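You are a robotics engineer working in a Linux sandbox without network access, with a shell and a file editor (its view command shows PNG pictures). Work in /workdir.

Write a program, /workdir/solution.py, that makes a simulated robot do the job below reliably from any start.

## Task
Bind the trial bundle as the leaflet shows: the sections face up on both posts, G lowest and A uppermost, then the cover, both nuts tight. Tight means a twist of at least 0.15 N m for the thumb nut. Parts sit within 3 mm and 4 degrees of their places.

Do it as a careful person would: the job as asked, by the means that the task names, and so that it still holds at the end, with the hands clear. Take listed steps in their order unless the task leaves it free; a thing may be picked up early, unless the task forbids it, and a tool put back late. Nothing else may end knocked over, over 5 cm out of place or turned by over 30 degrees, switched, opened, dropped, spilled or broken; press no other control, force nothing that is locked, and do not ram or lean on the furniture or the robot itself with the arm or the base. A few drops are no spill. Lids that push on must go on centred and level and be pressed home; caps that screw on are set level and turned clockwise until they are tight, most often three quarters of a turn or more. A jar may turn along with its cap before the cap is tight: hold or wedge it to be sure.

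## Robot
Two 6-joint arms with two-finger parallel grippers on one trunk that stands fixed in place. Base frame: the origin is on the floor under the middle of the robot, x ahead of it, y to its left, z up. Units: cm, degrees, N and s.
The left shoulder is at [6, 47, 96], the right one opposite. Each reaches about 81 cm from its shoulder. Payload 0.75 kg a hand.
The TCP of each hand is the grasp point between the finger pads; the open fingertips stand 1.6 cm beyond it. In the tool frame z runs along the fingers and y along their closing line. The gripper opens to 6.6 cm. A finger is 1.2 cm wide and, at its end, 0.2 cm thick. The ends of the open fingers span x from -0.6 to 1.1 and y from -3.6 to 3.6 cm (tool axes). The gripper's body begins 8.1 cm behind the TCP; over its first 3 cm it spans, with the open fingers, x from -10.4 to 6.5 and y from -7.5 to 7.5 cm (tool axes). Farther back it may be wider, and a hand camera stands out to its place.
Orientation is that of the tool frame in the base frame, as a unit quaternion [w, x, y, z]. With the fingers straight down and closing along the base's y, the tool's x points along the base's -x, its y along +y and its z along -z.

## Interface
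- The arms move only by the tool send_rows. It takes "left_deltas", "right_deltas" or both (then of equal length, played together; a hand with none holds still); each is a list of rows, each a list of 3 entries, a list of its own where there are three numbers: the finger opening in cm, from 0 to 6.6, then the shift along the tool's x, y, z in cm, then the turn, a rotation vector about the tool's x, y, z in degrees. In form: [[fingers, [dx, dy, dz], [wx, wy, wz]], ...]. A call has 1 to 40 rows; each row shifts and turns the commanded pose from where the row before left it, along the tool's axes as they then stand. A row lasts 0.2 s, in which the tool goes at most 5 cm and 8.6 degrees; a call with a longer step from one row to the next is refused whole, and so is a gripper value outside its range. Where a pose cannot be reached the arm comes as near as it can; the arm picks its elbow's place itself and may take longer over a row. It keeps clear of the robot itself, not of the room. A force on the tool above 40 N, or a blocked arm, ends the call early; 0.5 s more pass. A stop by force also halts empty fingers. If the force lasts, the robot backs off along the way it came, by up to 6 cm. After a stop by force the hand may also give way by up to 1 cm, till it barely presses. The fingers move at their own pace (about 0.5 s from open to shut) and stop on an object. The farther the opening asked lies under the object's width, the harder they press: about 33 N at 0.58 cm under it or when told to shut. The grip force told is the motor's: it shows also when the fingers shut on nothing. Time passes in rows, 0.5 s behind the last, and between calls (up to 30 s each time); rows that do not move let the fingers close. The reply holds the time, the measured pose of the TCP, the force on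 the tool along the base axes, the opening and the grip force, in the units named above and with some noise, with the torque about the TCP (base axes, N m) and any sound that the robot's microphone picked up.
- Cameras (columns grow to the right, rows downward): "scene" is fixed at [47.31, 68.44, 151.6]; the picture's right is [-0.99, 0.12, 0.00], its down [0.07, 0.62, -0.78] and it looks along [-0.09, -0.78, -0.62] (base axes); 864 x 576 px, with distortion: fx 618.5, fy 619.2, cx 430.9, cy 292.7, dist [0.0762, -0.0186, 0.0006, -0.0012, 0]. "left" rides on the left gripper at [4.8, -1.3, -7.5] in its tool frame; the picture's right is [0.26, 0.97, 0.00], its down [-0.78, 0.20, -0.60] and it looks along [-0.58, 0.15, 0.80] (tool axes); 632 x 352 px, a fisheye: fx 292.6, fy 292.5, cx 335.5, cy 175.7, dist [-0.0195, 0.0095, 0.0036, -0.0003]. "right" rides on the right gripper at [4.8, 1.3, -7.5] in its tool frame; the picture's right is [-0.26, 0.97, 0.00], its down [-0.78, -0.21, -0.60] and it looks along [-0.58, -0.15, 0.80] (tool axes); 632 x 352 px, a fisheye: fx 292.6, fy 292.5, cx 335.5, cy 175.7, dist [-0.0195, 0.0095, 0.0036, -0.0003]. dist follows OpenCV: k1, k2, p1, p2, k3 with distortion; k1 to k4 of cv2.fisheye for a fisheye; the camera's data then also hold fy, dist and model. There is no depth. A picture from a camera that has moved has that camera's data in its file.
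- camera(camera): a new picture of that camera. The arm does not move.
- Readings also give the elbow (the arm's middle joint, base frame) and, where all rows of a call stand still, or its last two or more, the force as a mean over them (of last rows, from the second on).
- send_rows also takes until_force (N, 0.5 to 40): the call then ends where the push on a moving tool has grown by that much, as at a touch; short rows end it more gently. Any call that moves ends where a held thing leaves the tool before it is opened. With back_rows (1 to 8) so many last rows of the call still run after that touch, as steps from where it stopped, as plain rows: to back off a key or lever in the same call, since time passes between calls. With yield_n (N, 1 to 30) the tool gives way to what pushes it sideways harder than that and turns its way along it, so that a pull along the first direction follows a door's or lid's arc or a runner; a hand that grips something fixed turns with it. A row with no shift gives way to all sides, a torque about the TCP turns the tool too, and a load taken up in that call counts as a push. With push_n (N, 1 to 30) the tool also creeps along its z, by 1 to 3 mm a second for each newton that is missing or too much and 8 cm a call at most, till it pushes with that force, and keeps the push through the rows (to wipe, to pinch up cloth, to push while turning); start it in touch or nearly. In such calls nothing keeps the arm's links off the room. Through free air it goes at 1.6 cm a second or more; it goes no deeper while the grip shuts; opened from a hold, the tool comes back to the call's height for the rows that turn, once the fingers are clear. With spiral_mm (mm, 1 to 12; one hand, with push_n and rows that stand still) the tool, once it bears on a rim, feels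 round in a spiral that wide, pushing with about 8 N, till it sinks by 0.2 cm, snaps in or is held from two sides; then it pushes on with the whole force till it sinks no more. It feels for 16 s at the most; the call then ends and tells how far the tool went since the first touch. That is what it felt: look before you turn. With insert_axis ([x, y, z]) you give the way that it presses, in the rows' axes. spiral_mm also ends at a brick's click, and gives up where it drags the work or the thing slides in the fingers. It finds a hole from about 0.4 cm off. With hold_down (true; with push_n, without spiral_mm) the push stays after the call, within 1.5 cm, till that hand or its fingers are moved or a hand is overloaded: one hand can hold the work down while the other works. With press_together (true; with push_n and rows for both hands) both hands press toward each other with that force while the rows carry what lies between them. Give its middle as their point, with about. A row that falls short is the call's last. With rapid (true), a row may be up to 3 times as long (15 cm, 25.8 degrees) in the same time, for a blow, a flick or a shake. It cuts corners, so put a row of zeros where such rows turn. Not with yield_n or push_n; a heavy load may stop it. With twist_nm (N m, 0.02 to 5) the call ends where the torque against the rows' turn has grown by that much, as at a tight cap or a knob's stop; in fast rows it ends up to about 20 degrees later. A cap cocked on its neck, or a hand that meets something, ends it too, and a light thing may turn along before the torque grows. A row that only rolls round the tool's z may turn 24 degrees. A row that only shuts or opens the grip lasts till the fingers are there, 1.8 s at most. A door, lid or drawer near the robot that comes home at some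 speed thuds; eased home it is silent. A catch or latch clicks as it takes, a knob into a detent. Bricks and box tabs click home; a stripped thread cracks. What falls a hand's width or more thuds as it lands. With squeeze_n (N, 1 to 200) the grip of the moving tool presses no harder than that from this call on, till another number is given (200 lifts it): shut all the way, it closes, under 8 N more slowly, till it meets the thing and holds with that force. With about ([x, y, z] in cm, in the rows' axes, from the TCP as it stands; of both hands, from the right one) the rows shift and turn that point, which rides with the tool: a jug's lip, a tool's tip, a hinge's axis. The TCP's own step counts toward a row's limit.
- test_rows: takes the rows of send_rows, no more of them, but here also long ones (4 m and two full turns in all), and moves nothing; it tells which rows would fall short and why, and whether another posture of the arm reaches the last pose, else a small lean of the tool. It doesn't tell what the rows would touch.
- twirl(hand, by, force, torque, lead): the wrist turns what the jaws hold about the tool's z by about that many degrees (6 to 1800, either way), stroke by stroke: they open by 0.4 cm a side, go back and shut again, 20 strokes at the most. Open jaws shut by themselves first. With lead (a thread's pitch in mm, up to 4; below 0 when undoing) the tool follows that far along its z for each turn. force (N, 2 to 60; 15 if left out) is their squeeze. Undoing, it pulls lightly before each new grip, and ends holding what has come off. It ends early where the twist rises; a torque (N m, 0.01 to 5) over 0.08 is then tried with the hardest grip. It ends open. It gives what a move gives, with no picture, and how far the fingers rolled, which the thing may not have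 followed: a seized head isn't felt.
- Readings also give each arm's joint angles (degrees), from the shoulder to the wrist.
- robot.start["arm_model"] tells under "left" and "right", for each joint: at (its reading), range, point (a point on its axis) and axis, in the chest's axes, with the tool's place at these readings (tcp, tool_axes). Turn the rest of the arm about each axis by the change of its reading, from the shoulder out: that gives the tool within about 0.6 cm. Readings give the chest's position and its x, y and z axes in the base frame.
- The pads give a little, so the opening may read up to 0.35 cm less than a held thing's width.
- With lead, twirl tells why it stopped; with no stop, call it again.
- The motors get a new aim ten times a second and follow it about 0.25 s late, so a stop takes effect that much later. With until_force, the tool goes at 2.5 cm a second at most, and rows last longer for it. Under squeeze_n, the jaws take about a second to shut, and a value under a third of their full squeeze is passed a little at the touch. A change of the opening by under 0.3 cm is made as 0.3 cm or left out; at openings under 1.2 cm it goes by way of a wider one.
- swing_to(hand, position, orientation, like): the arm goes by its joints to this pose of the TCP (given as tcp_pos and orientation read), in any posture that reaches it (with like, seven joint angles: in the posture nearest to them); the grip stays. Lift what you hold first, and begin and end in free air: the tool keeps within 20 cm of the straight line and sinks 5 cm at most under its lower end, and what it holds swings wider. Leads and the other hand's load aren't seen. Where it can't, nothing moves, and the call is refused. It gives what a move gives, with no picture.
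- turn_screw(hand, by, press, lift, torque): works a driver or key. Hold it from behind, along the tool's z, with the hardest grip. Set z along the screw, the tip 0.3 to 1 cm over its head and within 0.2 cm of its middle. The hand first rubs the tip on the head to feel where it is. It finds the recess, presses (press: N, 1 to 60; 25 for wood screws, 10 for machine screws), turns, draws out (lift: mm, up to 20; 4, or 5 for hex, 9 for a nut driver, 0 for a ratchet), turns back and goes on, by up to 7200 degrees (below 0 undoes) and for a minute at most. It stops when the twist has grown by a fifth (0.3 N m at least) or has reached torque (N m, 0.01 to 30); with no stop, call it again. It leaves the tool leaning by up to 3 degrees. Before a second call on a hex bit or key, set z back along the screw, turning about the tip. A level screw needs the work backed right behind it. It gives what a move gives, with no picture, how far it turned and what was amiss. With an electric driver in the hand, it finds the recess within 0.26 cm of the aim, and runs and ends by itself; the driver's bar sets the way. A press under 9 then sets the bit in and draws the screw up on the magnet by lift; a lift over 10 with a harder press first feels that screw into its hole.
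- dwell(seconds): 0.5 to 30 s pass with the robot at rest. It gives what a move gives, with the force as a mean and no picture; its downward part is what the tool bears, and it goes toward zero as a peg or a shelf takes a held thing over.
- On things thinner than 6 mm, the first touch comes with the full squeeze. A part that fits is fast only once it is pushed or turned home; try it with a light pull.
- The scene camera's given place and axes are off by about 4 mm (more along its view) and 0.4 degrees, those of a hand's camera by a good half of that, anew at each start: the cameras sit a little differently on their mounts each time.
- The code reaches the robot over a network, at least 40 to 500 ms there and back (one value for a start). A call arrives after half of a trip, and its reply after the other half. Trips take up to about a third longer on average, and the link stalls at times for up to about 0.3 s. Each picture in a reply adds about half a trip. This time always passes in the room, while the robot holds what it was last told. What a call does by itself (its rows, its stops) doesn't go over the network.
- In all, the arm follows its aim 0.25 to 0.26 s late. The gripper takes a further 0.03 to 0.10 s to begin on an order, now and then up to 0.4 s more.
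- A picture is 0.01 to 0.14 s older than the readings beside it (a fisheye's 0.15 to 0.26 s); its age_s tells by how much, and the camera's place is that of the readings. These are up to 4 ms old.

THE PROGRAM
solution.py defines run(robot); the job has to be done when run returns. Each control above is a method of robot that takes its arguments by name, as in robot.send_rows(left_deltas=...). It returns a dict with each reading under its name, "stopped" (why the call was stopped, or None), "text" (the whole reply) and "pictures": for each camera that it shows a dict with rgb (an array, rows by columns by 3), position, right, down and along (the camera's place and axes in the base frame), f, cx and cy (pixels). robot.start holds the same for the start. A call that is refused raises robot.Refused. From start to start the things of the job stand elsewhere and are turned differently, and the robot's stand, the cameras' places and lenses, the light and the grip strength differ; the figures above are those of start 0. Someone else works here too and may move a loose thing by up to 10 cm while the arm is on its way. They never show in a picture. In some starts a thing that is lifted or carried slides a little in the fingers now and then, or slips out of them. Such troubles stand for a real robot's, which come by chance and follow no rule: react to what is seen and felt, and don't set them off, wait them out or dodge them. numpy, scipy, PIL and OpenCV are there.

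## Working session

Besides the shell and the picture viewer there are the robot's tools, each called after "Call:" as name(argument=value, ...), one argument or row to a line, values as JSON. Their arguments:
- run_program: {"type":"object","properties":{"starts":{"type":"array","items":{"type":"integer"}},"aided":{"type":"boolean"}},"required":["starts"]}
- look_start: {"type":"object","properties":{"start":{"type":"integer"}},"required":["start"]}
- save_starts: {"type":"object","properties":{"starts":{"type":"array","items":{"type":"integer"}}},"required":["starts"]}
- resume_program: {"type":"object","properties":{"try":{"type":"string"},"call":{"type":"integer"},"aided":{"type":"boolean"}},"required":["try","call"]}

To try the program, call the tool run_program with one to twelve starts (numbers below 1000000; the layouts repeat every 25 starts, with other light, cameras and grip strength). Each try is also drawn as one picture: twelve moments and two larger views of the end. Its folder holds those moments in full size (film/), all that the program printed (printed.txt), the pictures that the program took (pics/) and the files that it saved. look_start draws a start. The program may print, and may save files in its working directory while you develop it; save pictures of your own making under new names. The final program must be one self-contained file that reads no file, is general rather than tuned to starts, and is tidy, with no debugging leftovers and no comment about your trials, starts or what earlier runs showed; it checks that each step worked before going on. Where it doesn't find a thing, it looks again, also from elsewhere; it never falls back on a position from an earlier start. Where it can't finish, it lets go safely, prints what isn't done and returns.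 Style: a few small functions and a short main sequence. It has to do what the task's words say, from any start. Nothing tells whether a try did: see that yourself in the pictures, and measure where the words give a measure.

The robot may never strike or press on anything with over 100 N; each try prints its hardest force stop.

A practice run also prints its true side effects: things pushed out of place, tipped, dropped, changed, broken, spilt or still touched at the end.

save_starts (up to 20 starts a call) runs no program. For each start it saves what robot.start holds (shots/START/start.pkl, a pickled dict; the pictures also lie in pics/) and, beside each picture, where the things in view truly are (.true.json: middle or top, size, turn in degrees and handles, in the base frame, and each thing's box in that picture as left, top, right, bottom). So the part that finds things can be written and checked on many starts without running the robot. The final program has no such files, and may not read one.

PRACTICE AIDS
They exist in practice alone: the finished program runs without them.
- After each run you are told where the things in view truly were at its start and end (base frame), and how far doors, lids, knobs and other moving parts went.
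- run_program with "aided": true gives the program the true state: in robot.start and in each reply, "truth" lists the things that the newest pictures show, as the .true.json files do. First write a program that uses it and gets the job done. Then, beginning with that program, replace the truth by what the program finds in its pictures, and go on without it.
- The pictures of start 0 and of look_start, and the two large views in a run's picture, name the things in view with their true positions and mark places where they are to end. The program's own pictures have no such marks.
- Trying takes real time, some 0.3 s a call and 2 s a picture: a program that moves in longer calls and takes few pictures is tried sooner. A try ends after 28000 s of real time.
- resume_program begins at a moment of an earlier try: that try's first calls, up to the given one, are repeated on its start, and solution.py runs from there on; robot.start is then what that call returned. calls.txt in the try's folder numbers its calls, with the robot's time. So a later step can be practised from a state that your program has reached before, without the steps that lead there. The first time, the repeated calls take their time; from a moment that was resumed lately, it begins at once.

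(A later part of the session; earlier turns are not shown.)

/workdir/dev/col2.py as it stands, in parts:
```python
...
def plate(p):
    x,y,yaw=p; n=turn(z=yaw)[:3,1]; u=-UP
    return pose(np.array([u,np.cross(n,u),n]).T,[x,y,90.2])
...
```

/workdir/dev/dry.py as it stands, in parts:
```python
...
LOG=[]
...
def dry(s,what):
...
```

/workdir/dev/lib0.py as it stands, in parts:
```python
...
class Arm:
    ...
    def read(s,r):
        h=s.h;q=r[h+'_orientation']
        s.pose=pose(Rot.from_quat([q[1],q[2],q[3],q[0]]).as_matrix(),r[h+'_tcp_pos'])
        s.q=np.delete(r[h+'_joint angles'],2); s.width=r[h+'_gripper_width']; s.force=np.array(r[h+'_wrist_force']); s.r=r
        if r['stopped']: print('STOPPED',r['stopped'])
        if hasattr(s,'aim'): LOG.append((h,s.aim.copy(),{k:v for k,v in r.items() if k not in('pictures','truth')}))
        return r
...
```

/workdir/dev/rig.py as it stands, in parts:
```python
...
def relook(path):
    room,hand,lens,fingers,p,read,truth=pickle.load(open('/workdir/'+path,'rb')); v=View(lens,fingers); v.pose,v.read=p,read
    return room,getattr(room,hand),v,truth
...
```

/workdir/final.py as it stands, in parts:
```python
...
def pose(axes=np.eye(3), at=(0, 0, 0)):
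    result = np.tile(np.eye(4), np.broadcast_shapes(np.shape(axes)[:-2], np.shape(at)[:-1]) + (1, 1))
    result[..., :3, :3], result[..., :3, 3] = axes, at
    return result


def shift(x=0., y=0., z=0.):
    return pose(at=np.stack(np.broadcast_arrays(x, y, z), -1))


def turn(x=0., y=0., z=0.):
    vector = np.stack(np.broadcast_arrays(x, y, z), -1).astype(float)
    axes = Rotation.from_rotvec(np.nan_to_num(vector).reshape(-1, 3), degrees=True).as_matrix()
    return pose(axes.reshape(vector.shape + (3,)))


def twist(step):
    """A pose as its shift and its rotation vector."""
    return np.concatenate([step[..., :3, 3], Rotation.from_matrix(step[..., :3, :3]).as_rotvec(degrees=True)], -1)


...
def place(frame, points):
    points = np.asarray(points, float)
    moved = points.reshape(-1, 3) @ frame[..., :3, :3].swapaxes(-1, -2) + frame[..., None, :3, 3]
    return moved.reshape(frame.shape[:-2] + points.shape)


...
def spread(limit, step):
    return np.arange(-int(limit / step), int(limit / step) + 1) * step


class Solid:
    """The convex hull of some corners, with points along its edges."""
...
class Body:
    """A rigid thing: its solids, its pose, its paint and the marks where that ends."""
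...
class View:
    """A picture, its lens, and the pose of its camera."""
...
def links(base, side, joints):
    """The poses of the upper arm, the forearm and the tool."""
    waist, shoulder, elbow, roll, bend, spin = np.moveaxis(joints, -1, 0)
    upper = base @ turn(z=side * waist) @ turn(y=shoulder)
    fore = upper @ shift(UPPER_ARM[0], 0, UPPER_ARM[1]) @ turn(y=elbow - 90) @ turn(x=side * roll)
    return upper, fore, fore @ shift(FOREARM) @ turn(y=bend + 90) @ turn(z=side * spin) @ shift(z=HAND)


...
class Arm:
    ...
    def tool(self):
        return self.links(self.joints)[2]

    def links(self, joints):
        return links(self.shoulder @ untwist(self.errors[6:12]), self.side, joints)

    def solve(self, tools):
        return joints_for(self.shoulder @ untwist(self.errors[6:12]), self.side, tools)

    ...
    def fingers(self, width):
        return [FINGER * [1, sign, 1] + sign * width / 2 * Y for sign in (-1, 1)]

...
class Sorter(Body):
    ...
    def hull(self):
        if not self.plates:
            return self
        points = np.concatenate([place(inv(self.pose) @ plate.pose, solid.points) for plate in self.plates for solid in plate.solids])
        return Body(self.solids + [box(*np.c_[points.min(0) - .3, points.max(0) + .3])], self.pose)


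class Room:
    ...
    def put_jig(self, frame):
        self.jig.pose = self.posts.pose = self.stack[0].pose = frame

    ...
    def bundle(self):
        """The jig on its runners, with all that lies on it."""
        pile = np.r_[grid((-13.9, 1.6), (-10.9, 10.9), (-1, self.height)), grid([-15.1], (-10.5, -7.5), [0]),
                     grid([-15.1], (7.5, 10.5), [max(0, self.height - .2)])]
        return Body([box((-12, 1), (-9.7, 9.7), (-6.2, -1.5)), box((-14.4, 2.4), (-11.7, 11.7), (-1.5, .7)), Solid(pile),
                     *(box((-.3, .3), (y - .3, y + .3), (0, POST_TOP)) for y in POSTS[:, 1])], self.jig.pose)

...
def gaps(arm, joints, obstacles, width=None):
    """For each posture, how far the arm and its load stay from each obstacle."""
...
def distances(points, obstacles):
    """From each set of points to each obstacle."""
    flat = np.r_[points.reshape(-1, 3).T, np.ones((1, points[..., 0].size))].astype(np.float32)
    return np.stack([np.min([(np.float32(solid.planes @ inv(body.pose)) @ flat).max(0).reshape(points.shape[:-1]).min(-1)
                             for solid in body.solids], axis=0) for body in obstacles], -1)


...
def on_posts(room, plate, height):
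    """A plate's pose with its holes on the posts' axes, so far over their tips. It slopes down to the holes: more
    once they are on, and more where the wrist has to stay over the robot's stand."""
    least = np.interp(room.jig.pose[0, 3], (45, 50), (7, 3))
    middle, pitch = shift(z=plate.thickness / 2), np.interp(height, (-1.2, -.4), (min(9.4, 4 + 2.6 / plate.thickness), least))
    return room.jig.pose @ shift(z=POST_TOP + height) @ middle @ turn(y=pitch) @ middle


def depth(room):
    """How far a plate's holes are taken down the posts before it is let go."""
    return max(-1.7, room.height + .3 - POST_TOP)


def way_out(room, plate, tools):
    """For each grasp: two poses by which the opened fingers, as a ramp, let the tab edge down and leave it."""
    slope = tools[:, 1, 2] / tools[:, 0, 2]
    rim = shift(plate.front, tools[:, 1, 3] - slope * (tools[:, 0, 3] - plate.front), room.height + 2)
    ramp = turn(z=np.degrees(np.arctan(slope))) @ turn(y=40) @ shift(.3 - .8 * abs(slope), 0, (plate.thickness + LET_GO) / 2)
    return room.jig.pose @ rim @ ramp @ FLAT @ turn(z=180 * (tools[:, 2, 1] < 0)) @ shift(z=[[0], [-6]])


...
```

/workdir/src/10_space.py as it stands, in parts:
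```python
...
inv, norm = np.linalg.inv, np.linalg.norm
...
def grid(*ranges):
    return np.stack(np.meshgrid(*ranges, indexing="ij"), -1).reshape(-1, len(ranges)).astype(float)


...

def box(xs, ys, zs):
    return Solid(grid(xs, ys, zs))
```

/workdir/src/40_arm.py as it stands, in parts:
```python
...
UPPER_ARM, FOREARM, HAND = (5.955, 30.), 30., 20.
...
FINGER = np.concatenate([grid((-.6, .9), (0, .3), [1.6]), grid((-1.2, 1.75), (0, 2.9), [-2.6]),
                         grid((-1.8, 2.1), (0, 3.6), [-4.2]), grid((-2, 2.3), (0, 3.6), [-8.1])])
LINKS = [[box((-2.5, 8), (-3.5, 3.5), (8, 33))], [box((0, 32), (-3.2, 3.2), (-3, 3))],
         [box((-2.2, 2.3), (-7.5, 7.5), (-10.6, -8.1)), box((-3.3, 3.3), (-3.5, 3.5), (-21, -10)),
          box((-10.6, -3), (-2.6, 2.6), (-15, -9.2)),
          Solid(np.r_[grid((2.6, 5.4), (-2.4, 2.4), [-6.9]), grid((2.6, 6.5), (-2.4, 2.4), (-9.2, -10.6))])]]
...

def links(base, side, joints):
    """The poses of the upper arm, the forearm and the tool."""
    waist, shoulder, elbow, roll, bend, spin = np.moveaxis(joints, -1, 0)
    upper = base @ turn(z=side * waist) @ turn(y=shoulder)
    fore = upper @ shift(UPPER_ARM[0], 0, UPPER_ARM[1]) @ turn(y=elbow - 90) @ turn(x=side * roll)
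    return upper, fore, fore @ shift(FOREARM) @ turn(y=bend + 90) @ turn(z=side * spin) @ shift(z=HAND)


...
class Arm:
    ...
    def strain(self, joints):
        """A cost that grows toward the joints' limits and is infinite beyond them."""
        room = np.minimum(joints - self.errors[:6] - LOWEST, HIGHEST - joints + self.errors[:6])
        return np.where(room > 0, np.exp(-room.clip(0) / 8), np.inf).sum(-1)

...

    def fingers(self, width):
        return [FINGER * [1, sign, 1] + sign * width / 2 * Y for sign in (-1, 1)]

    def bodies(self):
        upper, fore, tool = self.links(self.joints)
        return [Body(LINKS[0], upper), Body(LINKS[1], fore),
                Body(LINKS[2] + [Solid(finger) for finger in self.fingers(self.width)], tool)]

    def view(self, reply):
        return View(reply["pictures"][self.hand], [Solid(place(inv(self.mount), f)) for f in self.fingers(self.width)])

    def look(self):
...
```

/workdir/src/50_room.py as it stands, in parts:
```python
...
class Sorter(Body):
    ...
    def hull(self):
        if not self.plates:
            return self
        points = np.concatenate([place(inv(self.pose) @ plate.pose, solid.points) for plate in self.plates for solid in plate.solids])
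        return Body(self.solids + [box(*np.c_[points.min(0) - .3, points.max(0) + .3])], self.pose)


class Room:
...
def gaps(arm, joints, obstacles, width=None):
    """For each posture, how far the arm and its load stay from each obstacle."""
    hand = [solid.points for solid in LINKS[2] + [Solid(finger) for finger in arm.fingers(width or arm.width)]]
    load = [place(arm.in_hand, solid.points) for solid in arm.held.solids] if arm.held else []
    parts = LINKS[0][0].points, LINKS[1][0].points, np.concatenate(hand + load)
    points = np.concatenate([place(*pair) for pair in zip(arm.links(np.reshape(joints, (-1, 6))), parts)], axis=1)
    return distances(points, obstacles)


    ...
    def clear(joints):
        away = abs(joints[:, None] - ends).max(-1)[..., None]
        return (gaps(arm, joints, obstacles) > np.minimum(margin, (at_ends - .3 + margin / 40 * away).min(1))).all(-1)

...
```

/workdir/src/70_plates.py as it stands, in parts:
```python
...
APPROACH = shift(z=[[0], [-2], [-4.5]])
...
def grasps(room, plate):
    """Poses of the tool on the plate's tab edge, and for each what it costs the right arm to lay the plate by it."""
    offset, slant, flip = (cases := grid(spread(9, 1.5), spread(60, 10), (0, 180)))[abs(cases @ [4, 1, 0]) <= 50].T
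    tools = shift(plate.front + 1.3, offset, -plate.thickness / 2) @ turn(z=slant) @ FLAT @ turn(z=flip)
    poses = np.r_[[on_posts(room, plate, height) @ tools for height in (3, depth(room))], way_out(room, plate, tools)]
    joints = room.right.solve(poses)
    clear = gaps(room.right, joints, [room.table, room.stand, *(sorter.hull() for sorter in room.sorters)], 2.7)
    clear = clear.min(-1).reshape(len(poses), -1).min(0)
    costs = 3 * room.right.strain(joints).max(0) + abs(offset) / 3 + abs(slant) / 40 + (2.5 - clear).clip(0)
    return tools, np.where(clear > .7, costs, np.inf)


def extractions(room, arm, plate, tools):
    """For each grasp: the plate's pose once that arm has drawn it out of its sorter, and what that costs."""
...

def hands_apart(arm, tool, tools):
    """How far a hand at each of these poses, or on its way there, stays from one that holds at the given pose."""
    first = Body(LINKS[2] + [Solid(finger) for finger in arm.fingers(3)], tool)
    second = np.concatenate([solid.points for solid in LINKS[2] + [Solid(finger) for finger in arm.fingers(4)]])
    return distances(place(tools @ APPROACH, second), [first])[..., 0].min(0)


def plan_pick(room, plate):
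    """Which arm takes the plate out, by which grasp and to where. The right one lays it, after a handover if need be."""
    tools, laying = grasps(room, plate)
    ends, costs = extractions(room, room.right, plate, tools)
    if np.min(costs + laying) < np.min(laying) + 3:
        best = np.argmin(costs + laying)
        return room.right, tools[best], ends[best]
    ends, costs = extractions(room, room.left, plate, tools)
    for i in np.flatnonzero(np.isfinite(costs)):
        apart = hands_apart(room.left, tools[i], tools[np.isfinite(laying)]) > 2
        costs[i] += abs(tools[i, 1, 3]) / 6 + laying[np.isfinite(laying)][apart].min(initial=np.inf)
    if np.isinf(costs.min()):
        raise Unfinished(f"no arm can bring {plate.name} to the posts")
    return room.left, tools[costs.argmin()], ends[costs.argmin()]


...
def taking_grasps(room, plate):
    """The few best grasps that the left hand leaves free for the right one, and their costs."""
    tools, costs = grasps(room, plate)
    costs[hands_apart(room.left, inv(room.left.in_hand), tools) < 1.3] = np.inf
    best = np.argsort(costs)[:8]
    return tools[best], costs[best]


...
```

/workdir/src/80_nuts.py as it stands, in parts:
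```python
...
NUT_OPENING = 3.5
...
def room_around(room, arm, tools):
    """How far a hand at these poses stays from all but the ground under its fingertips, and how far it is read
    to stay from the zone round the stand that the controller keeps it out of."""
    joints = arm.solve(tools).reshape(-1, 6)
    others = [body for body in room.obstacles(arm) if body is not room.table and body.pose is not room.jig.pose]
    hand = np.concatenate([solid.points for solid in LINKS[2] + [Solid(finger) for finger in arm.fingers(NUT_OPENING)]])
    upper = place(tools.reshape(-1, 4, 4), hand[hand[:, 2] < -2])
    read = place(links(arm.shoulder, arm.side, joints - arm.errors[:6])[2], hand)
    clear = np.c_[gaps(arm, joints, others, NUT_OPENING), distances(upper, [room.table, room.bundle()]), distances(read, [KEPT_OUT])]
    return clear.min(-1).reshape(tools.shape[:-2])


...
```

```bash
cd /workdir && ls runs/041_start54 | head -100 | tr '\n' ' '; echo; grep -n "STOP" runs/041_start54/log.txt | head -5 | cut -c1-400; cat dev/dry.py
```

```text
calls.txt ck_B.pkl ck_C.pkl ck_D.pkl ck_E.pkl ck_F.pkl ck_G.pkl ck_survey.pkl film film.png fit007_find_jig.jpg fit010_register.jpg fit013_register.jpg fit017_register.jpg fit021_register.jpg fit024_register.jpg fit027_register.jpg fit030_fit_sorter.jpg fit033_fit_sorter.jpg fit037_fit_sorter.jpg fit041_fit_sorter.jpg fit044_fit_sorter.jpg fit047_fit_sorter.jpg fit058_register.jpg fit061_see_held.jpg fit071_see_held.jpg fit075_see_held.jpg fit081_see_held.jpg fit084_see_held.jpg fit087_see_held.jpg fit093_lies_flat.jpg fit098_fit_sorter.jpg fit112_register.jpg fit115_see_held.jpg fit121_see_held.jpg fit124_see_held.jpg fit127_see_held.jpg fit133_lies_flat.jpg fit138_fit_sorter.jpg fit152_see_held.jpg fit165_register.jpg fit168_see_held.jpg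 fit174_see_held.jpg fit180_see_held.jpg fit183_see_held.jpg fit186_see_held.jpg fit192_lies_flat.jpg fit197_fit_sorter.jpg fit211_register.jpg fit214_see_held.jpg fit220_see_held.jpg fit223_see_held.jpg fit226_see_held.jpg fit232_lies_flat.jpg fit237_fit_sorter.jpg fit250_register.jpg fit253_see_held.jpg fit259_see_held.jpg fit262_see_held.jpg fit265_see_held.jpg fit271_lies_flat.jpg fit276_fit_sorter.jpg fit290_register.jpg fit293_see_held.jpg fit299_see_held.jpg fit302_see_held.jpg fit305_see_held.jpg fit311_lies_flat.jpg fit316_fit_sorter.jpg fit330_register.jpg fit333_see_held.jpg fit339_see_held.jpg fit345_see_held.jpg fit349_see_held.jpg fit352_see_held.jpg fit356_see_held.jpg fit360_see_held.jpg fit364_see_held.jpg fit367_see_held.jpg fit371_see_held.jpg fit375_see_held.jpg fit379_see_held.jpg fit382_see_held.jpg fit388_register.jpg fit391_see_held.jpg fit397_see_held.jpg fit403_see_held.jpg fit407_see_held.jpg fit410_see_held.jpg fit414_see_held.jpg fit418_see_held.jpg fit422_see_held.jpg fit425_see_held.jpg fit429_see_held.jpg fit433_see_held.jpg fit437_see_held.jpg fit440_see_held.jpg fit446_register.jpg fit449_see_held.jpg fit459_see_held.jpg 
48:  STOP 337 send_rows stopped in row 5 (right hand): the force on the tool passed its limit at 40 N (the readings are from after the stop); the commanded pose is now the measured one [('costs sec', [42.9, -20.0, 80.5], 0), ('exhibits ', [42.9, -20.0, 81.0], 0), ('letters s', [42.9, -20.0, 81.6], 0), ('reports s', [42.9, -20.2, 82.2], 0), ('statement', [42.9, -20.2, 82.9], 0), ('orders se', [42.9
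50:  STOP 343 send_rows stopped in row 4 (right hand): the force on the tool passed its limit at 40 N (the readings are from after the stop); the commanded pose is now the measured one [('costs sec', [42.9, -20.0, 80.5], 0), ('exhibits ', [42.9, -20.0, 81.0], 0), ('letters s', [42.9, -20.0, 81.6], 0), ('reports s', [42.9, -20.1, 82.2], 0), ('statement', [42.9, -20.1, 82.9], 0), ('orders se', [42.9
52:  STOP 347 send_rows stopped in row 4 (right hand): the force on the tool passed its limit at 40 N (the readings are from after the stop); the commanded pose is now the measured one [('costs sec', [42.9, -20.0, 80.5], 0), ('exhibits ', [42.9, -20.0, 81.0], 0), ('letters s', [42.9, -20.0, 81.6], 0), ('reports s', [42.9, -20.1, 82.2], 0), ('statement', [42.9, -20.1, 82.8], 0), ('orders se', [42.9
54:  STOP 350 send_rows stopped in row 8 (right hand): the force on the tool passed its limit at 40 N (the readings are from after the stop); the commanded pose is now the measured one [('costs sec', [42.9, -19.9, 80.5], 0), ('exhibits ', [42.9, -19.9, 81.0], 0), ('letters s', [42.9, -19.9, 81.6], 0), ('reports s', [42.9, -20.0, 82.2], 0), ('statement', [42.9, -20.1, 82.9], 0), ('orders se', [42.9
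56:  STOP 354 send_rows stopped in row 4 (right hand): the force on the tool passed its limit at 40 N (the readings are from after the stop); the commanded pose is now the measured one [('costs sec', [43.0, -19.9, 80.5], 0), ('exhibits ', [42.9, -19.9, 81.0], 0), ('letters s', [42.9, -19.9, 81.6], 0), ('reports s', [42.9, -20.0, 82.2], 0), ('statement', [42.9, -20.0, 82.9], 0), ('orders se', [42.9
"""kinematic dry run with ideal perception: finds planning failures"""
import os; os.environ['OMP_NUM_THREADS']=os.environ['OPENBLAS_NUM_THREADS']='1'
from t3 import *
import traceback
LOG=[]
def follow(arm,path,pace=1.,**k):
    path=np.atleast_2d(path); st=arm.strain(path)
    if not np.isfinite(st).all(): LOG.append(f'LIMIT {arm.hand} {sys._getframe(1).f_code.co_name}<{sys._getframe(2).f_code.co_name}:{sys._getframe(2).f_lineno} {path[np.argmax(st)].round()}')
    full=np.vstack([arm.joints,path]); STAT[0]+=abs(np.diff(full,axis=0)).max(1).sum()
    if sys._getframe(1).f_code.co_name=='glide' and abs(np.diff(full,axis=0)).max()>12: LOG.append(f'JUMP {arm.hand} {sys._getframe(2).f_code.co_name}:{sys._getframe(2).f_lineno}')
    arm.told=arm.links(path[-1])[2]
    if arm.held: arm.held.pose=arm.tool@arm.in_hand
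    return True
STAT=[0]
def grip(arm,o,squeeze=200): arm.opening=o; arm.width=o or .3
def clasp(arm,plate): arm.width=plate.thickness; arm.opening=0; arm.held,arm.in_hand=plate,inv(arm.tool)@plate.pose; return True
def look(arm):
    v=arm.view(arm.robot.start); v.pose=arm.tool@arm.mount; v.read=arm.joints; v.scatter=np.eye(6); return v
core.Arm.halt=""; core.Arm.follow=follow; core.Arm.settle=lambda a,t,*r,**k:follow(a,[a.solve(t)])*0; core.Arm.grip=grip; core.Arm.look=look; core.Arm.resume=lambda a:None; core.Arm.calibrate=lambda a,v:a.sightings.append(0)
core.clasp=clasp; core.register=lambda *a:True; core.see_held=lambda *a:True
core.fit=lambda view,shown,*a,**k:np.full((len(shown),2),99)
core.fit_sorter=lambda v,s,l:np.full((len(s.plates),2),99)
core.print=lambda *a,**k:None
_route=core.route
def route(arm,goal,obs,margin):
    if margin<3: LOG.append(f"margin {margin} "+"<".join(f.name for f in traceback.extract_stack()[::-1][2:6]))
    return _route(arm,goal,obs,margin)
core.route=route
_w=core.watch_posts
def w(room,p,t):
    v=_w(room,p,t); e=place(inv(room.jig.pose),v.pose[:3,3])-5.25*Z
    if p.name[-1] in "GCr": LOG.append(f"{e.round()} {norm(e):.0f}")
    return v
core.watch_posts=w; core.press_down=lambda *a:LOG.append("press")
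def dry(s,what):
    room=setup(s); true=room.sorters; frames={x:x.pose for x in true}; jig=room.jig.pose; room.sorters=[]; room.unseen=Room(room.robot).unseen; nuts,room.nuts=room.nuts,[]
    for a in(room.left,room.right): a.take_in(room.robot.start)
    def fj(r): r.put_jig(jig); return True
    core.find_jig=fj
    def spot(v,c,pl):
        x=min(true,key=lambda x:norm(x.pose[:3,3]-c)); return Sorter(x.pose,x.plates)
    core.spot_sorter=spot
    LOG.clear(); STAT[0]=0; t=time.time(); at='survey'
    try:
        core.survey(room)
        for p in room.plates: at=p.name; core.lay(room,p)
    except Unfinished as e: LOG.append(f'!! {at}: {e} '+'<'.join(f.name for f in traceback.extract_tb(e.__traceback__)[::-1][:4]))
    print(s,f'{time.time()-t:.0f}s travel {STAT[0]:.0f}',*LOG,sep=' | ',flush=True)
if __name__=='__main__':
    for s in eval(sys.argv[1]): dry(s,0)
```

```bash
cd /workdir && cat > dev/c1.py <<'EOF'
import sys; sys.path.insert(0,'/workdir/dev')
from rig import *
for path in sys.argv[1:]:
    room,arm,v,truth=relook(path)
    r=room.right; plate=r.held
    print(path,plate.name,'in_hand grasp',twist(inv(r.in_hand)),'joints',r.joints,'errors',r.errors[:6])
    obs=[room.table,room.stand,room.bundle(),*[s.hull() for s in room.sorters],KEPT_OUT]
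    print('now',gaps(r,r.joints,obs)[0], 'tool',r.tool[:3,3],r.tool[:3,:3].T)
    for h in 3,2,.5,-.5,-1.2,depth(room):
        j=r.solve(on_posts(room,plate,h)@inv(r.in_hand))
        held,r.held=r.held,None
        print(h,j,gaps(r,j,obs)[0])
        for name,solids,frame in zip('uft',LINKS,r.links(j)):
            print('   ',name,[np.round(distances(place(frame,s.points)[None],obs)[0],1).tolist() for s in solids])
        r.held=held
EOF
python3 dev/c1.py runs/041_start54/look339.pkl runs/041_start40/look259.pkl
```

```text
runs/041_start54/look339.pkl section A in_hand grasp [-11.67  -3.49  -0.12  28.09 109.04 110.72] joints [ 14.56  33.39 143.93 134.23  90.09 -86.24] errors [ 0.25 -0.09  0.18 -1.83  0.04  0.74]
now [ 6.58  6.39 -0.24  5.87  9.2   5.79] tool [ 38.57 -23.22  88.5 ] [[-0.87  0.49  0.03]
 [ 0.01 -0.05  1.  ]
 [ 0.49  0.87  0.03]]
3 [ 14.91  28.92 145.25 134.86  85.55 -84.38] [ 7.93  6.49  0.65  7.36 11.84  5.81]
    u [[25.100000381469727, 15.800000190734863, 18.200000762939453, 14.699999809265137, 35.0, 14.899999618530273]]
    f [[13.100000381469727, 6.5, 6.800000190734863, 7.699999809265137, 27.299999237060547, 5.800000190734863]]
    t [[7.900000095367432, 13.100000381469727, 0.6000000238418579, 13.100000381469727, 19.700000762939453, 12.5], [11.899999618530273, 7.099999904632568, 2.700000047683716, 7.900000095367432, 21.0, 6.5], [12.600000381469727, 15.600000381469727, 3.299999952316284, 7.400000095367432, 20.399999618530273, 15.0], [13.100000381469727, 9.600000381469727, 4.400000095367432, 15.0, 20.700000762939453, 9.0]]
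2 [ 14.91  31.5  144.64 134.95  86.95 -85.78] [ 6.93  6.22  0.03  6.36 11.84  5.62]
    u [[24.700000762939453, 15.399999618530273, 17.799999237060547, 14.399999618530273, 34.099998474121094, 14.5]]
    f [[12.300000190734863, 6.199999809265137, 6.5, 7.699999809265137, 27.399999618530273, 5.599999904632568]]
    t [[6.900000095367432, 13.100000381469727, 0.0, 13.0, 19.700000762939453, 12.5], [10.899999618530273, 7.099999904632568, 2.4000000953674316, 7.900000095367432, 21.0, 6.5], [11.600000381469727, 15.600000381469727, 2.299999952316284, 6.400000095367432, 20.399999618530273, 15.0], [12.100000381469727, 9.600000381469727, 4.0, 15.0, 20.700000762939453, 9.0]]
0.5 [ 14.91  35.34 143.59 135.02  88.92 -87.75] [ 5.43  6.25 -0.4   4.86 11.84  5.65]
    u [[23.899999618530273, 14.600000381469727, 17.600000381469727, 13.399999618530273, 32.79999923706055, 13.699999809265137]]
    f [[11.0, 6.300000190734863, 6.599999904632568, 7.800000190734863, 27.5, 5.699999809265137]]
    t [[5.400000095367432, 13.100000381469727, -0.20000000298023224, 13.0, 19.700000762939453, 12.5], [9.399999618530273, 7.099999904632568, 2.299999952316284, 7.900000095367432, 21.0, 6.5], [10.100000381469727, 15.600000381469727, 2.0, 4.900000095367432, 20.5, 15.0], [10.600000381469727, 9.600000381469727, 3.5, 14.899999618530273, 20.799999237060547, 9.0]]
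-0.5 [ 14.9   37.12 143.01 135.01  89.38 -87.93] [ 4.62  6.28 -1.23  4.31 11.84  5.68]
    u [[23.600000381469727, 14.300000190734863, 17.5, 13.0, 32.099998474121094, 13.399999618530273]]
    f [[10.300000190734863, 6.300000190734863, 6.699999809265137, 7.800000190734863, 27.299999237060547, 5.699999809265137]]
    t [[4.599999904632568, 13.0, 0.10000000149011612, 12.899999618530273, 19.600000381469727, 12.399999618530273], [8.600000381469727, 7.099999904632568, 1.7999999523162842, 7.800000190734863, 21.0, 6.5], [9.199999809265137, 15.600000381469727, 2.0, 4.300000190734863, 20.399999618530273, 15.0], [9.899999618530273, 9.600000381469727, 3.0, 14.899999618530273, 20.700000762939453, 9.0]]
-1.2 [ 14.77  33.75 143.65 134.57  84.75 -81.28] [ 5.28  6.46 -0.76  4.42 11.88  5.86]
    u [[24.200000762939453, 14.899999618530273, 17.600000381469727, 13.800000190734863, 33.29999923706055, 14.0]]
    f [[11.5, 6.5, 6.400000095367432, 7.5, 27.200000762939453, 5.900000095367432]]
    t [[5.300000190734863, 12.5, 0.20000000298023224, 12.5, 18.899999618530273, 11.899999618530273], [9.199999809265137, 7.0, 2.299999952316284, 7.400000095367432, 20.600000381469727, 6.400000095367432], [9.199999809265137, 15.5, 2.0, 4.400000095367432, 20.100000381469727, 14.899999618530273], [10.800000190734863, 9.600000381469727, 3.5999999046325684, 14.899999618530273, 20.399999618530273, 9.0]]
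-1.6500000000000004 [ 14.77  34.89 143.32 134.62  85.32 -81.86] [ 4.83  6.46 -1.21  4.41 11.88  5.86]
    u [[24.0, 14.699999809265137, 17.600000381469727, 13.5, 32.900001525878906, 13.800000190734863]]
    f [[11.100000381469727, 6.5, 6.400000095367432, 7.599999904632568, 27.299999237060547, 5.900000095367432]]
    t [[4.800000190734863, 12.5, 0.20000000298023224, 12.399999618530273, 18.899999618530273, 11.899999618530273], [8.800000190734863, 7.0, 2.0999999046325684, 7.400000095367432, 20.600000381469727, 6.400000095367432], [8.699999809265137, 15.5, 2.0, 4.400000095367432, 20.100000381469727, 14.899999618530273], [10.399999618530273, 9.600000381469727, 3.5, 14.899999618530273, 20.399999618530273, 9.0]]
runs/041_start40/look259.pkl section C in_hand grasp [-12.27  -3.12  -0.37  30.21 110.35 110.52] joints [ 29.07  33.21 142.66 148.54  87.04 -84.66] errors [ 1.29  0.33  0.   -3.79  2.87  0.79]
now [6.44 5.52 0.11 8.98 3.17 4.92] tool [ 37.67 -17.56  88.15] [[-0.87  0.49  0.06]
 [ 0.04 -0.04  1.  ]
 [ 0.49  0.87  0.01]]
3 [ 29.03  28.07 144.27 148.85  81.9  -82.97] [ 8.05  5.66  0.71 14.44  3.11  5.06]
    u [[25.299999237060547, 16.0, 18.399999618530273, 33.70000076293945, 12.699999809265137, 15.100000381469727]]
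    f [[13.399999618530273, 5.699999809265137, 7.400000095367432, 28.0, 3.0999999046325684, 5.099999904632568]]
    t [[8.0, 11.899999618530273, 0.699999988079071, 21.0, 4.199999809265137, 11.300000190734863], [12.0, 6.099999904632568, 3.700000047683716, 22.799999237060547, 3.5999999046325684, 5.5], [12.5, 14.600000381469727, 4.300000190734863, 22.100000381469727, 3.4000000953674316, 14.0], [13.399999618530273, 8.600000381469727, 5.900000095367432, 22.5, 8.199999809265137, 8.0]]
2 [ 29.03  30.61 143.71 148.98  83.59 -84.  ] [ 7.05  5.58  0.47 14.44  3.06  4.98]
    u [[24.899999618530273, 15.600000381469727, 18.0, 33.70000076293945, 12.399999618530273, 14.699999809265137]]
    f [[12.600000381469727, 5.599999904632568, 6.599999904632568, 28.0, 3.0999999046325684, 5.0]]
    t [[7.0, 11.899999618530273, 0.5, 21.0, 4.199999809265137, 11.300000190734863], [11.0, 6.099999904632568, 2.700000047683716, 22.799999237060547, 3.5, 5.5], [11.5, 14.600000381469727, 3.4000000953674316, 22.100000381469727, 3.4000000953674316, 14.0], [12.399999618530273, 8.600000381469727, 5.400000095367432, 22.5, 7.599999904632568, 8.0]]
0.5 [ 29.03  34.38 142.72 149.11  85.98 -85.44] [ 5.55  5.35  0.47 14.44  2.98  4.75]
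    u [[24.100000381469727, 14.800000190734863, 17.700000762939453, 33.70000076293945, 12.0, 13.899999618530273]]
    f [[11.300000190734863, 5.400000095367432, 6.599999904632568, 28.100000381469727, 3.0, 4.800000190734863]]
    t [[5.5, 11.899999618530273, 0.5, 21.0, 4.199999809265137, 11.300000190734863], [9.5, 6.099999904632568, 2.5999999046325684, 22.799999237060547, 3.5, 5.5], [10.0, 14.600000381469727, 2.0999999046325684, 22.100000381469727, 3.4000000953674316, 14.0], [10.899999618530273, 8.600000381469727, 4.0, 22.5, 7.599999904632568, 8.0]]
-0.5 [ 29.02  36.3  142.13 149.12  86.82 -85.61] [ 4.7   5.38 -0.23 14.43  2.95  4.78]
    u [[23.799999237060547, 14.5, 17.700000762939453, 33.70000076293945, 11.800000190734863, 13.600000381469727]]
    f [[10.600000381469727, 5.400000095367432, 6.599999904632568, 28.200000762939453, 2.9000000953674316, 4.800000190734863]]
    t [[4.699999809265137, 11.899999618530273, 0.4000000059604645, 21.0, 4.199999809265137, 11.300000190734863], [8.699999809265137, 6.099999904632568, 1.7999999523162842, 22.799999237060547, 3.5, 5.5], [9.100000381469727, 14.600000381469727, 1.7999999523162842, 22.100000381469727, 3.4000000953674316, 14.0], [10.0, 8.600000381469727, 3.700000047683716, 22.5, 7.599999904632568, 8.0]]
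-1.2 [ 28.83  34.12 142.51 148.63  83.25 -81.12] [ 5.08  5.52  0.01 14.32  3.02  4.92]
    u [[24.200000762939453, 14.899999618530273, 17.799999237060547, 33.79999923706055, 12.0, 14.0]]
    f [[11.300000190734863, 5.5, 6.599999904632568, 28.0, 3.0, 4.900000095367432]]
    t [[5.099999904632568, 11.5, 0.699999988079071, 21.100000381469727, 4.199999809265137, 10.899999618530273], [9.0, 6.0, 2.0999999046325684, 22.700000762939453, 3.0999999046325684, 5.400000095367432], [9.0, 14.5, 1.7999999523162842, 22.100000381469727, 3.4000000953674316, 13.899999618530273], [10.600000381469727, 8.600000381469727, 3.799999952316284, 22.200000762939453, 7.599999904632568, 8.0]]
-1.7 [ 28.83  35.36 142.15 148.68  84.   -81.58] [ 4.58  5.53 -0.49 14.32  3.    4.93]
    u [[23.899999618530273, 14.600000381469727, 17.700000762939453, 33.79999923706055, 11.899999618530273, 13.699999809265137]]
    f [[10.899999618530273, 5.5, 6.599999904632568, 28.0, 3.0, 4.900000095367432]]
    t [[4.599999904632568, 11.5, 0.6000000238418579, 21.100000381469727, 4.199999809265137, 10.899999618530273], [8.5, 6.0, 1.7000000476837158, 22.700000762939453, 3.0999999046325684, 5.400000095367432], [8.5, 14.5, 1.7999999523162842, 22.100000381469727, 3.4000000953674316, 13.899999618530273], [10.100000381469727, 8.600000381469727, 3.799999952316284, 22.200000762939453, 7.599999904632568, 8.0]]
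```

```bash
cd /workdir && cat > dev/c2.py <<'EOF'
import sys; sys.path.insert(0,'/workdir/dev')
from rig import *
np.set_printoptions(linewidth=200,precision=1)
room,arm,v,truth=relook('runs/041_start54/look339.pkl')
r=room.right; r.held=None
for jx in 43.5,53.5:
  room.put_jig(shift(jx-room.jig.pose[0,3])@room.jig.pose)
  for n in 0,4,6,7:
    room.stack=[room.stack[0],*room.plates[:n]]; plate=room.plates[n]
    print(jx,plate.name)
    for slant in 0,20,30,40,50,60:
        offset=spread(9,1.5); offset=offset[abs(4*offset+slant)<=50]
        tools = shift(plate.front + 1.3, offset, -plate.thickness / 2) @ turn(z=slant) @ FLAT
        poses=np.array([on_posts(room, plate, height) @ tools for height in (-.4, depth(room))])
        f=lambda poses,w:distances(place(poses.reshape(-1,4,4),np.concatenate([s.points for s in LINKS[2]+[Solid(x) for x in r.fingers(w)]])),[room.bundle()]).reshape(len(poses),-1).min(0)
        print('  ',slant,offset[[0,-1]],f(poses,plate.thickness),f(way_out(room,plate,tools),plate.thickness+2)[::3])
EOF
python3 dev/c2.py
```

```text
43.5 section G
   0 [-9.  9.] [2.1 2.1 2.1 2.1 2.1 2.1 2.1 2.1 2.1 2.1 2.1 2.1 2.1] [-0.2 -0.2 -0.2 -0.2 -0.2]
   20 [-9.   7.5] [1.9 1.9 1.9 1.9 1.9 1.9 1.9 1.9 1.9 1.9 1.9 1.9] [0. 0. 0. 0.]
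   30 [-9.   4.5] [1.8 1.8 1.8 1.8 1.8 1.8 1.8 1.8 1.8 1.8] [0.1 0.1 0.1 0.1]
   40 [-9.   1.5] [1.6 1.6 1.6 1.6 1.6 1.6 1.6 1.6] [0.3 0.3 0.3]
   50 [-9.  0.] [1.7 1.5 1.5 1.5 1.3 1.3 1.3] [0.5 0.5 0.5]
   60 [-9. -3.] [1.7 1.4 1.4 0.9 0.6] [0.7 0.7]
43.5 section C
   0 [-9.  9.] [1.  1.  1.  0.9 0.9 0.8 0.7 0.7 0.7 0.7 0.7 0.7 0.7] [0.5 0.5 0.5 0.5 0.5]
   20 [-9.   7.5] [0.8 0.8 0.7 0.6 0.5 0.5 0.5 0.5 0.5 0.5 0.5 0.5] [0.7 0.7 0.7 0.7]
   30 [-9.   4.5] [0.5 0.4 0.4 0.4 0.4 0.4 0.4 0.4 0.4 0.4] [0.8 0.8 0.8 0.8]
   40 [-9.   1.5] [0.6 0.3 0.3 0.3 0.3 0.3 0.3 0.2] [1. 1. 1.]
   50 [-9.  0.] [ 0.7  0.2 -0.1 -0.2 -0.3 -0.3 -0.4] [1.2 1.2 1.2]
   60 [-9. -3.] [ 0.8  0.2 -0.4 -0.5 -0.5] [1.4 1.4]
43.5 section A
   0 [-9.  9.] [0.7 0.6 0.5 0.5 0.4 0.3 0.3 0.3 0.3 0.2 0.1 0.1 0.1] [0.5 0.5 0.5 0.5 0.5]
   20 [-9.   7.5] [ 0.3  0.2  0.2  0.1  0.1  0.1  0.1  0.  -0.1 -0.1 -0.1 -0.1] [0.7 0.7 0.7 0.7]
   30 [-9.   4.5] [ 0.4  0.   0.   0.  -0.1 -0.2 -0.3 -0.3 -0.3 -0.3] [0.8 0.8 0.8 0.8]
   40 [-9.   1.5] [ 0.6 -0.2 -0.3 -0.4 -0.4 -0.4 -0.4 -0.4] [1. 1. 1.]
   50 [-9.  0.] [ 0.6 -0.5 -0.5 -0.5 -0.5 -0.5 -0.6] [1.2 1.2 1.2]
   60 [-9. -3.] [ 0.6 -0.5 -0.6 -1.1 -1.2] [1.4 1.4]
43.5 cover
   0 [-9.  9.] [0.8 0.8 0.8 0.7 0.6 0.5 0.5 0.4 0.4 0.4 0.4 0.4 0.4] [0.5 0.5 0.5 0.5 0.5]
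   20 [-9.   7.5] [ 0.6  0.5  0.4  0.3  0.3  0.2  0.2  0.2  0.2  0.1  0.  -0. ] [0.7 0.7 0.7 0.7]
   30 [-9.   4.5] [ 0.5  0.1  0.1  0.1  0.1  0.1  0.  -0.1 -0.1 -0.2] [0.8 0.8 0.8 0.8]
   40 [-9.   1.5] [ 0.6 -0.  -0.  -0.1 -0.2 -0.3 -0.3 -0.3] [1. 1. 1.]
   50 [-9.  0.] [ 0.7 -0.4 -0.4 -0.4 -0.4 -0.4 -0.4] [1.2 1.2 1.2]
   60 [-9. -3.] [ 0.7 -0.5 -0.5 -0.8 -0.9] [1.4 1.4]
53.5 section G
   0 [-9.  9.] [2. 2. 2. 2. 2. 2. 2. 2. 2. 2. 2. 2. 2.] [-0.2 -0.2 -0.2 -0.2 -0.2]
   20 [-9.   7.5] [1.4 1.4 1.4 1.4 1.4 1.4 1.4 1.4 1.4 1.4 1.4 1.4] [0. 0. 0. 0.]
   30 [-9.   4.5] [1.3 1.3 1.3 1.3 1.3 1.3 1.3 1.3 1.3 1.3] [0.1 0.1 0.1 0.1]
   40 [-9.   1.5] [1.4 1.3 1.3 1.3 1.  1.  1.  1. ] [0.3 0.3 0.3]
   50 [-9.  0.] [1.3 1.3 1.3 1.3 0.9 0.9 0.9] [0.5 0.5 0.5]
   60 [-9. -3.] [1.3 1.2 1.2 0.9 0.3] [0.7 0.7]
53.5 section C
   0 [-9.  9.] [1.  1.  0.9 0.8 0.8 0.7 0.7 0.7 0.7 0.7 0.7 0.7 0.7] [0.5 0.5 0.5 0.5 0.5]
   20 [-9.   7.5] [0.8 0.7 0.6 0.6 0.5 0.5 0.5 0.5 0.5 0.5 0.5 0.5] [0.7 0.7 0.7 0.7]
   30 [-9.   4.5] [0.5 0.4 0.4 0.4 0.4 0.4 0.4 0.4 0.4 0.4] [0.8 0.8 0.8 0.8]
   40 [-9.   1.5] [0.6 0.3 0.3 0.3 0.3 0.2 0.1 0. ] [1. 1. 1.]
   50 [-9.  0.] [ 0.7  0.2 -0.2 -0.2 -0.3 -0.3 -0.4] [1.2 1.2 1.2]
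   60 [-9. -3.] [ 0.8  0.2 -0.4 -0.5 -0.5] [1.4 1.4]
53.5 section A
   0 [-9.  9.] [ 0.5  0.4  0.3  0.2  0.1  0.  -0.  -0.1 -0.1 -0.1 -0.1 -0.1 -0.1] [0.5 0.5 0.5 0.5 0.5]
   20 [-9.   7.5] [ 0.2  0.  -0.1 -0.2 -0.2 -0.2 -0.2 -0.3 -0.3 -0.4 -0.5 -0.5] [0.7 0.7 0.7 0.7]
   30 [-9.   4.5] [ 0.4 -0.2 -0.2 -0.3 -0.3 -0.4 -0.5 -0.6 -0.6 -0.6] [0.8 0.8 0.8 0.8]
   40 [-9.   1.5] [ 0.6 -0.5 -0.6 -0.6 -0.6 -0.6 -0.6 -0.6] [1. 1. 1.]
   50 [-9.  0.] [ 0.6 -0.6 -0.7 -0.7 -0.7 -0.8 -0.9] [1.2 1.2 1.2]
   60 [-9. -3.] [ 0.6 -0.5 -0.7 -1.4 -1.4] [1.4 1.4]
53.5 cover
   0 [-9.  9.] [ 0.1  0.1  0.1  0.1  0.1  0.1  0.1  0.  -0.1 -0.1 -0.1 -0.1 -0.1] [0.5 0.5 0.5 0.5 0.5]
   20 [-9.   7.5] [ 0.1  0.1  0.1 -0.  -0.1 -0.2 -0.3 -0.4 -0.5 -0.5 -0.6 -0.6] [0.7 0.7 0.7 0.7]
   30 [-9.   4.5] [ 0.1 -0.2 -0.3 -0.4 -0.5 -0.6 -0.6 -0.7 -0.7 -0.7] [0.8 0.8 0.8 0.8]
   40 [-9.   1.5] [ 0.1 -0.6 -0.7 -0.7 -0.7 -0.7 -0.8 -0.9] [1. 1. 1.]
   50 [-9.  0.] [ 0.1 -0.8 -0.9 -0.9 -1.  -1.1 -1.1] [1.2 1.2 1.2]
   60 [-9. -3.] [ 0.1 -0.7 -1.2 -1.2 -1.3] [1.4 1.4]
```

```bash
cd /workdir && python3 - <<'EOF'
import re
def sub(path,a,b,count=1):
    s=open(path).read(); assert s.count(a)>=1,(path,a); assert count!=1 or s.count(a)==1,(path,a,s.count(a)); open(path,'w').write(s.replace(a,b))
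sub('src/40_arm.py','''    def fingers(self, width):
        return [FINGER * [1, sign, 1] + sign * width / 2 * Y for sign in (-1, 1)]

    def bodies(self):
        upper, fore, tool = self.links(self.joints)
        return [Body(LINKS[0], upper), Body(LINKS[1], fore),
                Body(LINKS[2] + [Solid(finger) for finger in self.fingers(self.width)], tool)]

    def view(self, reply):
        return View(reply["pictures"][self.hand], [Solid(place(inv(self.mount), f)) for f in self.fingers(self.width)])
''','''    def bodies(self):
        upper, fore, tool = self.links(self.joints)
        return [Body(LINKS[0], upper), Body(LINKS[1], fore), Body(gripper(self.width), tool)]

    def view(self, reply):
        return View(reply["pictures"][self.hand], fingers(self.width, inv(self.mount)))
''')
sub('src/40_arm.py','''def links(base, side, joints):''','''def fingers(width, frame=np.eye(4)):
    return [Solid(place(frame, FINGER * [1, sign, 1] + sign * width / 2 * Y)) for sign in (-1, 1)]


def gripper(width):
    return LINKS[2] + fingers(width)


def links(base, side, joints):''')
sub('src/10_space.py','''def box(xs, ys, zs):
    return Solid(grid(xs, ys, zs))
''','''def box(xs, ys, zs):
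    return Solid(grid(xs, ys, zs))


def outline(solids):
    return np.concatenate([solid.points for solid in solids])
''')
sub('src/50_room.py','''    hand = [solid.points for solid in LINKS[2] + [Solid(finger) for finger in arm.fingers(width or arm.width)]]
    load = [place(arm.in_hand, solid.points) for solid in arm.held.solids] if arm.held else []
    parts = LINKS[0][0].points, LINKS[1][0].points, np.concatenate(hand + load)
''','''    load = [place(arm.in_hand, outline(arm.held.solids))] if arm.held else []
    parts = outline(LINKS[0]), outline(LINKS[1]), np.concatenate([outline(gripper(width or arm.width)), *load])
''')
sub('src/50_room.py','''        points = np.concatenate([place(inv(self.pose) @ plate.pose, solid.points) for plate in self.plates for solid in plate.solids])
''','''        points = np.concatenate([place(inv(self.pose) @ plate.pose, outline(plate.solids)) for plate in self.plates])
''')
sub('src/70_plates.py','''    first = Body(LINKS[2] + [Solid(finger) for finger in arm.fingers(3)], tool)
    second = np.concatenate([solid.points for solid in LINKS[2] + [Solid(finger) for finger in arm.fingers(4)]])
    return distances(place(tools @ APPROACH, second), [first])[..., 0].min(0)
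''','''    return distances(place(tools @ APPROACH, outline(gripper(4))), [Body(gripper(3), tool)])[..., 0].min(0)
''')
sub('src/70_plates.py','def hands_apart(arm, tool, tools):','def hands_apart(tool, tools):')
sub('src/70_plates.py','hands_apart(room.left, tools[i],','hands_apart(tools[i],')
sub('src/70_plates.py','hands_apart(room.left, inv(','hands_apart(inv(')
sub('src/80_nuts.py','''    hand = np.concatenate([solid.points for solid in LINKS[2] + [Solid(finger) for finger in arm.fingers(NUT_OPENING)]])
''','''    hand = outline(gripper(NUT_OPENING))
''')
sub('src/70_plates.py','''    clear = clear.min(-1).reshape(len(poses), -1).min(0)
    costs = 3 * room.right.strain(joints).max(0) + abs(offset) / 3 + abs(slant) / 40 + (2.5 - clear).clip(0)
    return tools, np.where(clear > .7, costs, np.inf)
''','''    clear = clear.min(-1).reshape(len(poses), -1).min(0)
    body, tips = (distances(place(poses[:2], outline(solids)), [room.bundle()]).min((0, 2))
                  for solids in (LINKS[2], fingers(plate.thickness)))
    costs = 3 * room.right.strain(joints).max(0) + abs(offset) / 3 + abs(slant) / 40 + (2.5 - clear).clip(0) - 2 * tips.clip(None, 0)
    return tools, np.where((clear > .7) & (body > 1.3), costs, np.inf)
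''')
EOF
grep -n "fingers(" src/* dev/*.py | grep -v core | cut -c1-160; dev/build.sh; cat >> dev/dry.py <<'EOF'
EOF
python3 - <<'EOF'
s=open('/workdir/dev/dry.py').read()
s=s.replace('''    if p.name[-1] in "GCr": LOG.append(f"{e.round()} {norm(e):.0f}")
''','''    g=inv(room.right.in_hand); LOG.append(f"{p.name[-1]}{'h' if HAND else ''} {g[1,3]:.0f}/{np.degrees(np.arctan2(g[1,2],g[0,2])):.0f}{'f'*int(g[2,1]<0)}"); HAND.clear()
''').replace("_w=core.watch_posts","HAND=[]; _h=core.hand_over; core.hand_over=lambda *a:(HAND.append(1),_h(*a))\n_w=core.watch_posts")
open('/workdir/dev/dry.py','w').write(s)
EOF
cd dev; (python3 dry.py 'range(0,25,2)' > /tmp/d0.txt 2>&1 &  python3 dry.py 'range(1,25,2)' > /tmp/d1.txt 2>&1; wait); sort -n /tmp/d0.txt /tmp/d1.txt | cut -c1-330
```

```text
src/40_arm.py:26:def fingers(width, frame=np.eye(4)):
src/40_arm.py:31:    return LINKS[2] + fingers(width)
src/40_arm.py:105:        return View(reply["pictures"][self.hand], fingers(self.width, inv(self.mount)))
src/70_plates.py:39:                  for solids in (LINKS[2], fingers(plate.thickness)))
dev/c2.py:15:        f=lambda poses,w:distances(place(poses.reshape(-1,4,4),np.concatenate([s.points for s in LINKS[2]+[Solid(x) for x in r.fingers(w)]])),[room
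dev/fing.py:4:def fingers(w): return [FINGER*[1,s,1]+[0,s*w/2,0] for s in(-1,1)]
dev/fing.py:8:        v=View(loadpic(f'/workdir/runs/{f}.png'),1,[Solid(place(inv(CAMS[h]),p)) for p in fingers(w)])
dev/geo2.py:35:            if h in v.name: v.blockers=[Solid(place(inv(CAMS[h]),p)) for p in fingers(6.6)]
dev/geo4.py:19:    v=View(loadpic('/workdir/runs/006_start4/pics/063_left.png'),np.ones(6)*9,[Solid(place(inv(CAMS['left']),p)) for p in fingers(6.6)])
dev/k1.py:6:S=LINKS[2]+[Solid(f) for f in arm.fingers(3.5)]
dev/n8.py:7:    hand = np.concatenate([solid.points for solid in LINKS[2] + [Solid(finger) for finger in arm.fingers(NUT_OPENING)]])
0 | 28s travel 7082 | Gh -0/-0f | F 0/-10f | Eh -0/-0f | D -0/0f | Ch -0/-0f | B -0/-10f | Ah -0/-0f | r 0/-0f
1 | 23s travel 6640 | G -0/20f | F 0/0 | Eh -0/-0f | D 0/0 | C -0/10f | B 0/0 | Ah -0/-0f | r 0/-0
2 | 26s travel 6925 | Gh -0/-0f | F -0/0 | Eh -0/-0f | D 0/0 | Ch -0/-0f | B -0/0 | Ah -0/-0f | r 0/0
3 | 28s travel 7170 | Gh -0/-0f | F -0/10 | Eh -0/-30f | D 0/-20 | Ch -0/-0f | B 0/0 | Ah -0/-0f | r -0/-0f
4 | 24s travel 6718 | G 0/30f | F 0/0 | Eh -0/-0f | D 0/0 | C -0/20f | B 0/0 | Ah 0/-0f | r 0/0
5 | 24s travel 6737 | G -0/40f | F -0/0 | Eh -0/-0f | D -0/-0f | C -2/10f | B -0/-0f | Ah -0/-0f | r -0/-0f
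6 | 24s travel 6541 | G -0/20f | F -0/-0 | Eh -0/-0f | D 0/0 | C -0/10f | B -0/0 | Ah -0/-0f | r 0/-10
7 | 25s travel 6590 | Gh -0/-0f | F 0/0 | Eh -0/-0f | D 0/0 | C -3/50 | B 0/0 | Ah -0/-0f | r 0/0
8 | 26s travel 6980 | Gh -0/-0f | F 0/10 | Eh -0/-20f | D 0/10 | Ch -0/-0f | B 0/0 | Ah -0/-0f | r 0/0
9 | 25s travel 7017 | Gh -0/-0f | F 0/0 | Eh -0/-0f | D 0/0 | Ch -0/-0f | B -0/-0 | Ah -0/-0f | r 0/0
10 | 25s travel 7391 | Gh -0/-0f | F 0/0 | Eh -0/-0f | D 0/0 | Ch -0/-0f | B 0/0 | Ah -0/-0f | r 0/0
11 | 25s travel 6840 | Gh -0/-0f | F 0/-10 | Eh -0/-0f | D -0/-20 | C -0/10f | B 0/-10 | Ah -0/-0f | r -0/-20f
12 | 27s travel 7316 | Gh -0/-0f | F 0/0 | Eh -0/-0f | D 0/0 | Ch -0/-0f | B 0/0 | Ah -0/-0f | r -0/-0f
13 | 27s travel 7475 | Gh -0/10f | F 0/-20 | Eh -0/-30f | D 0/-20 | Ch -0/-0f | B -0/-20 | Ah -0/-0f | r 0/-10
14 | 23s travel 7338 | Gh -0/-0f | F 0/-0 | Eh -0/-30f | D 0/0 | Ch -0/-0f | B 0/0 | Ah -0/-0f | r 0/0
15 | 29s travel 7207 | Gh -0/-0f | F 0/0 | Eh -0/-0f | D 0/0 | Ch -0/-0f | B -0/0 | Ah 0/-0f | r 0/0
16 | 24s travel 6898 | Gh -0/-0f | F 0/-0 | Eh -0/-0f | D 0/0 | Ch -0/-0f | B 0/0 | Ah -0/-0f | r 0/0
17 | 26s travel 7347 | Gh -0/-0f | F 0/-0 | Eh -0/-0f | D 0/0 | Ch -0/-0f | B 0/0 | Ah -0/-0f | r 0/0
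18 | 27s travel 7358 | Gh -0/-0f | F -0/-0f | Eh -0/-20f | D 0/-0f | Ch -0/-0f | B 0/-0f | Ah -0/-0f | r -0/-0f
19 | 25s travel 6787 | Gh -0/-0f | F 0/0 | Eh -0/-0f | D 0/0 | C 0/20f | B 0/-0 | Ah -0/-0f | r 0/-0
20 | 28s travel 7335 | Gh -0/-0f | F 0/0 | Eh -0/-0f | D 0/0 | Ch -0/-0f | B 0/0 | Ah -0/-0f | r 0/-0
21 | 25s travel 7318 | Gh -0/-0f | F 0/0 | Eh -0/-0f | D 0/0 | Ch -0/-0f | B -0/0 | Ah -0/-0f | r 0/0
22 | 25s travel 7259 | Gh -0/-0f | F 0/0 | Eh -0/-0f | D -0/-0f | Ch -0/-0f | B -0/-0f | Ah -0/-0f | r 0/-0f
23 | 26s travel 6873 | Gh -0/-0f | F -0/-20 | Eh -0/-20f | D -0/-20 | Ch -0/-0f | B 0/0 | Ah -0/-0f | r 0/0
24 | 25s travel 7427 | Gh -0/-0f | F 0/0 | Eh -0/-0f | D 0/0 | Ch -0/-0f | B 0/-0 | Ah -0/-0f | r 0/0
```

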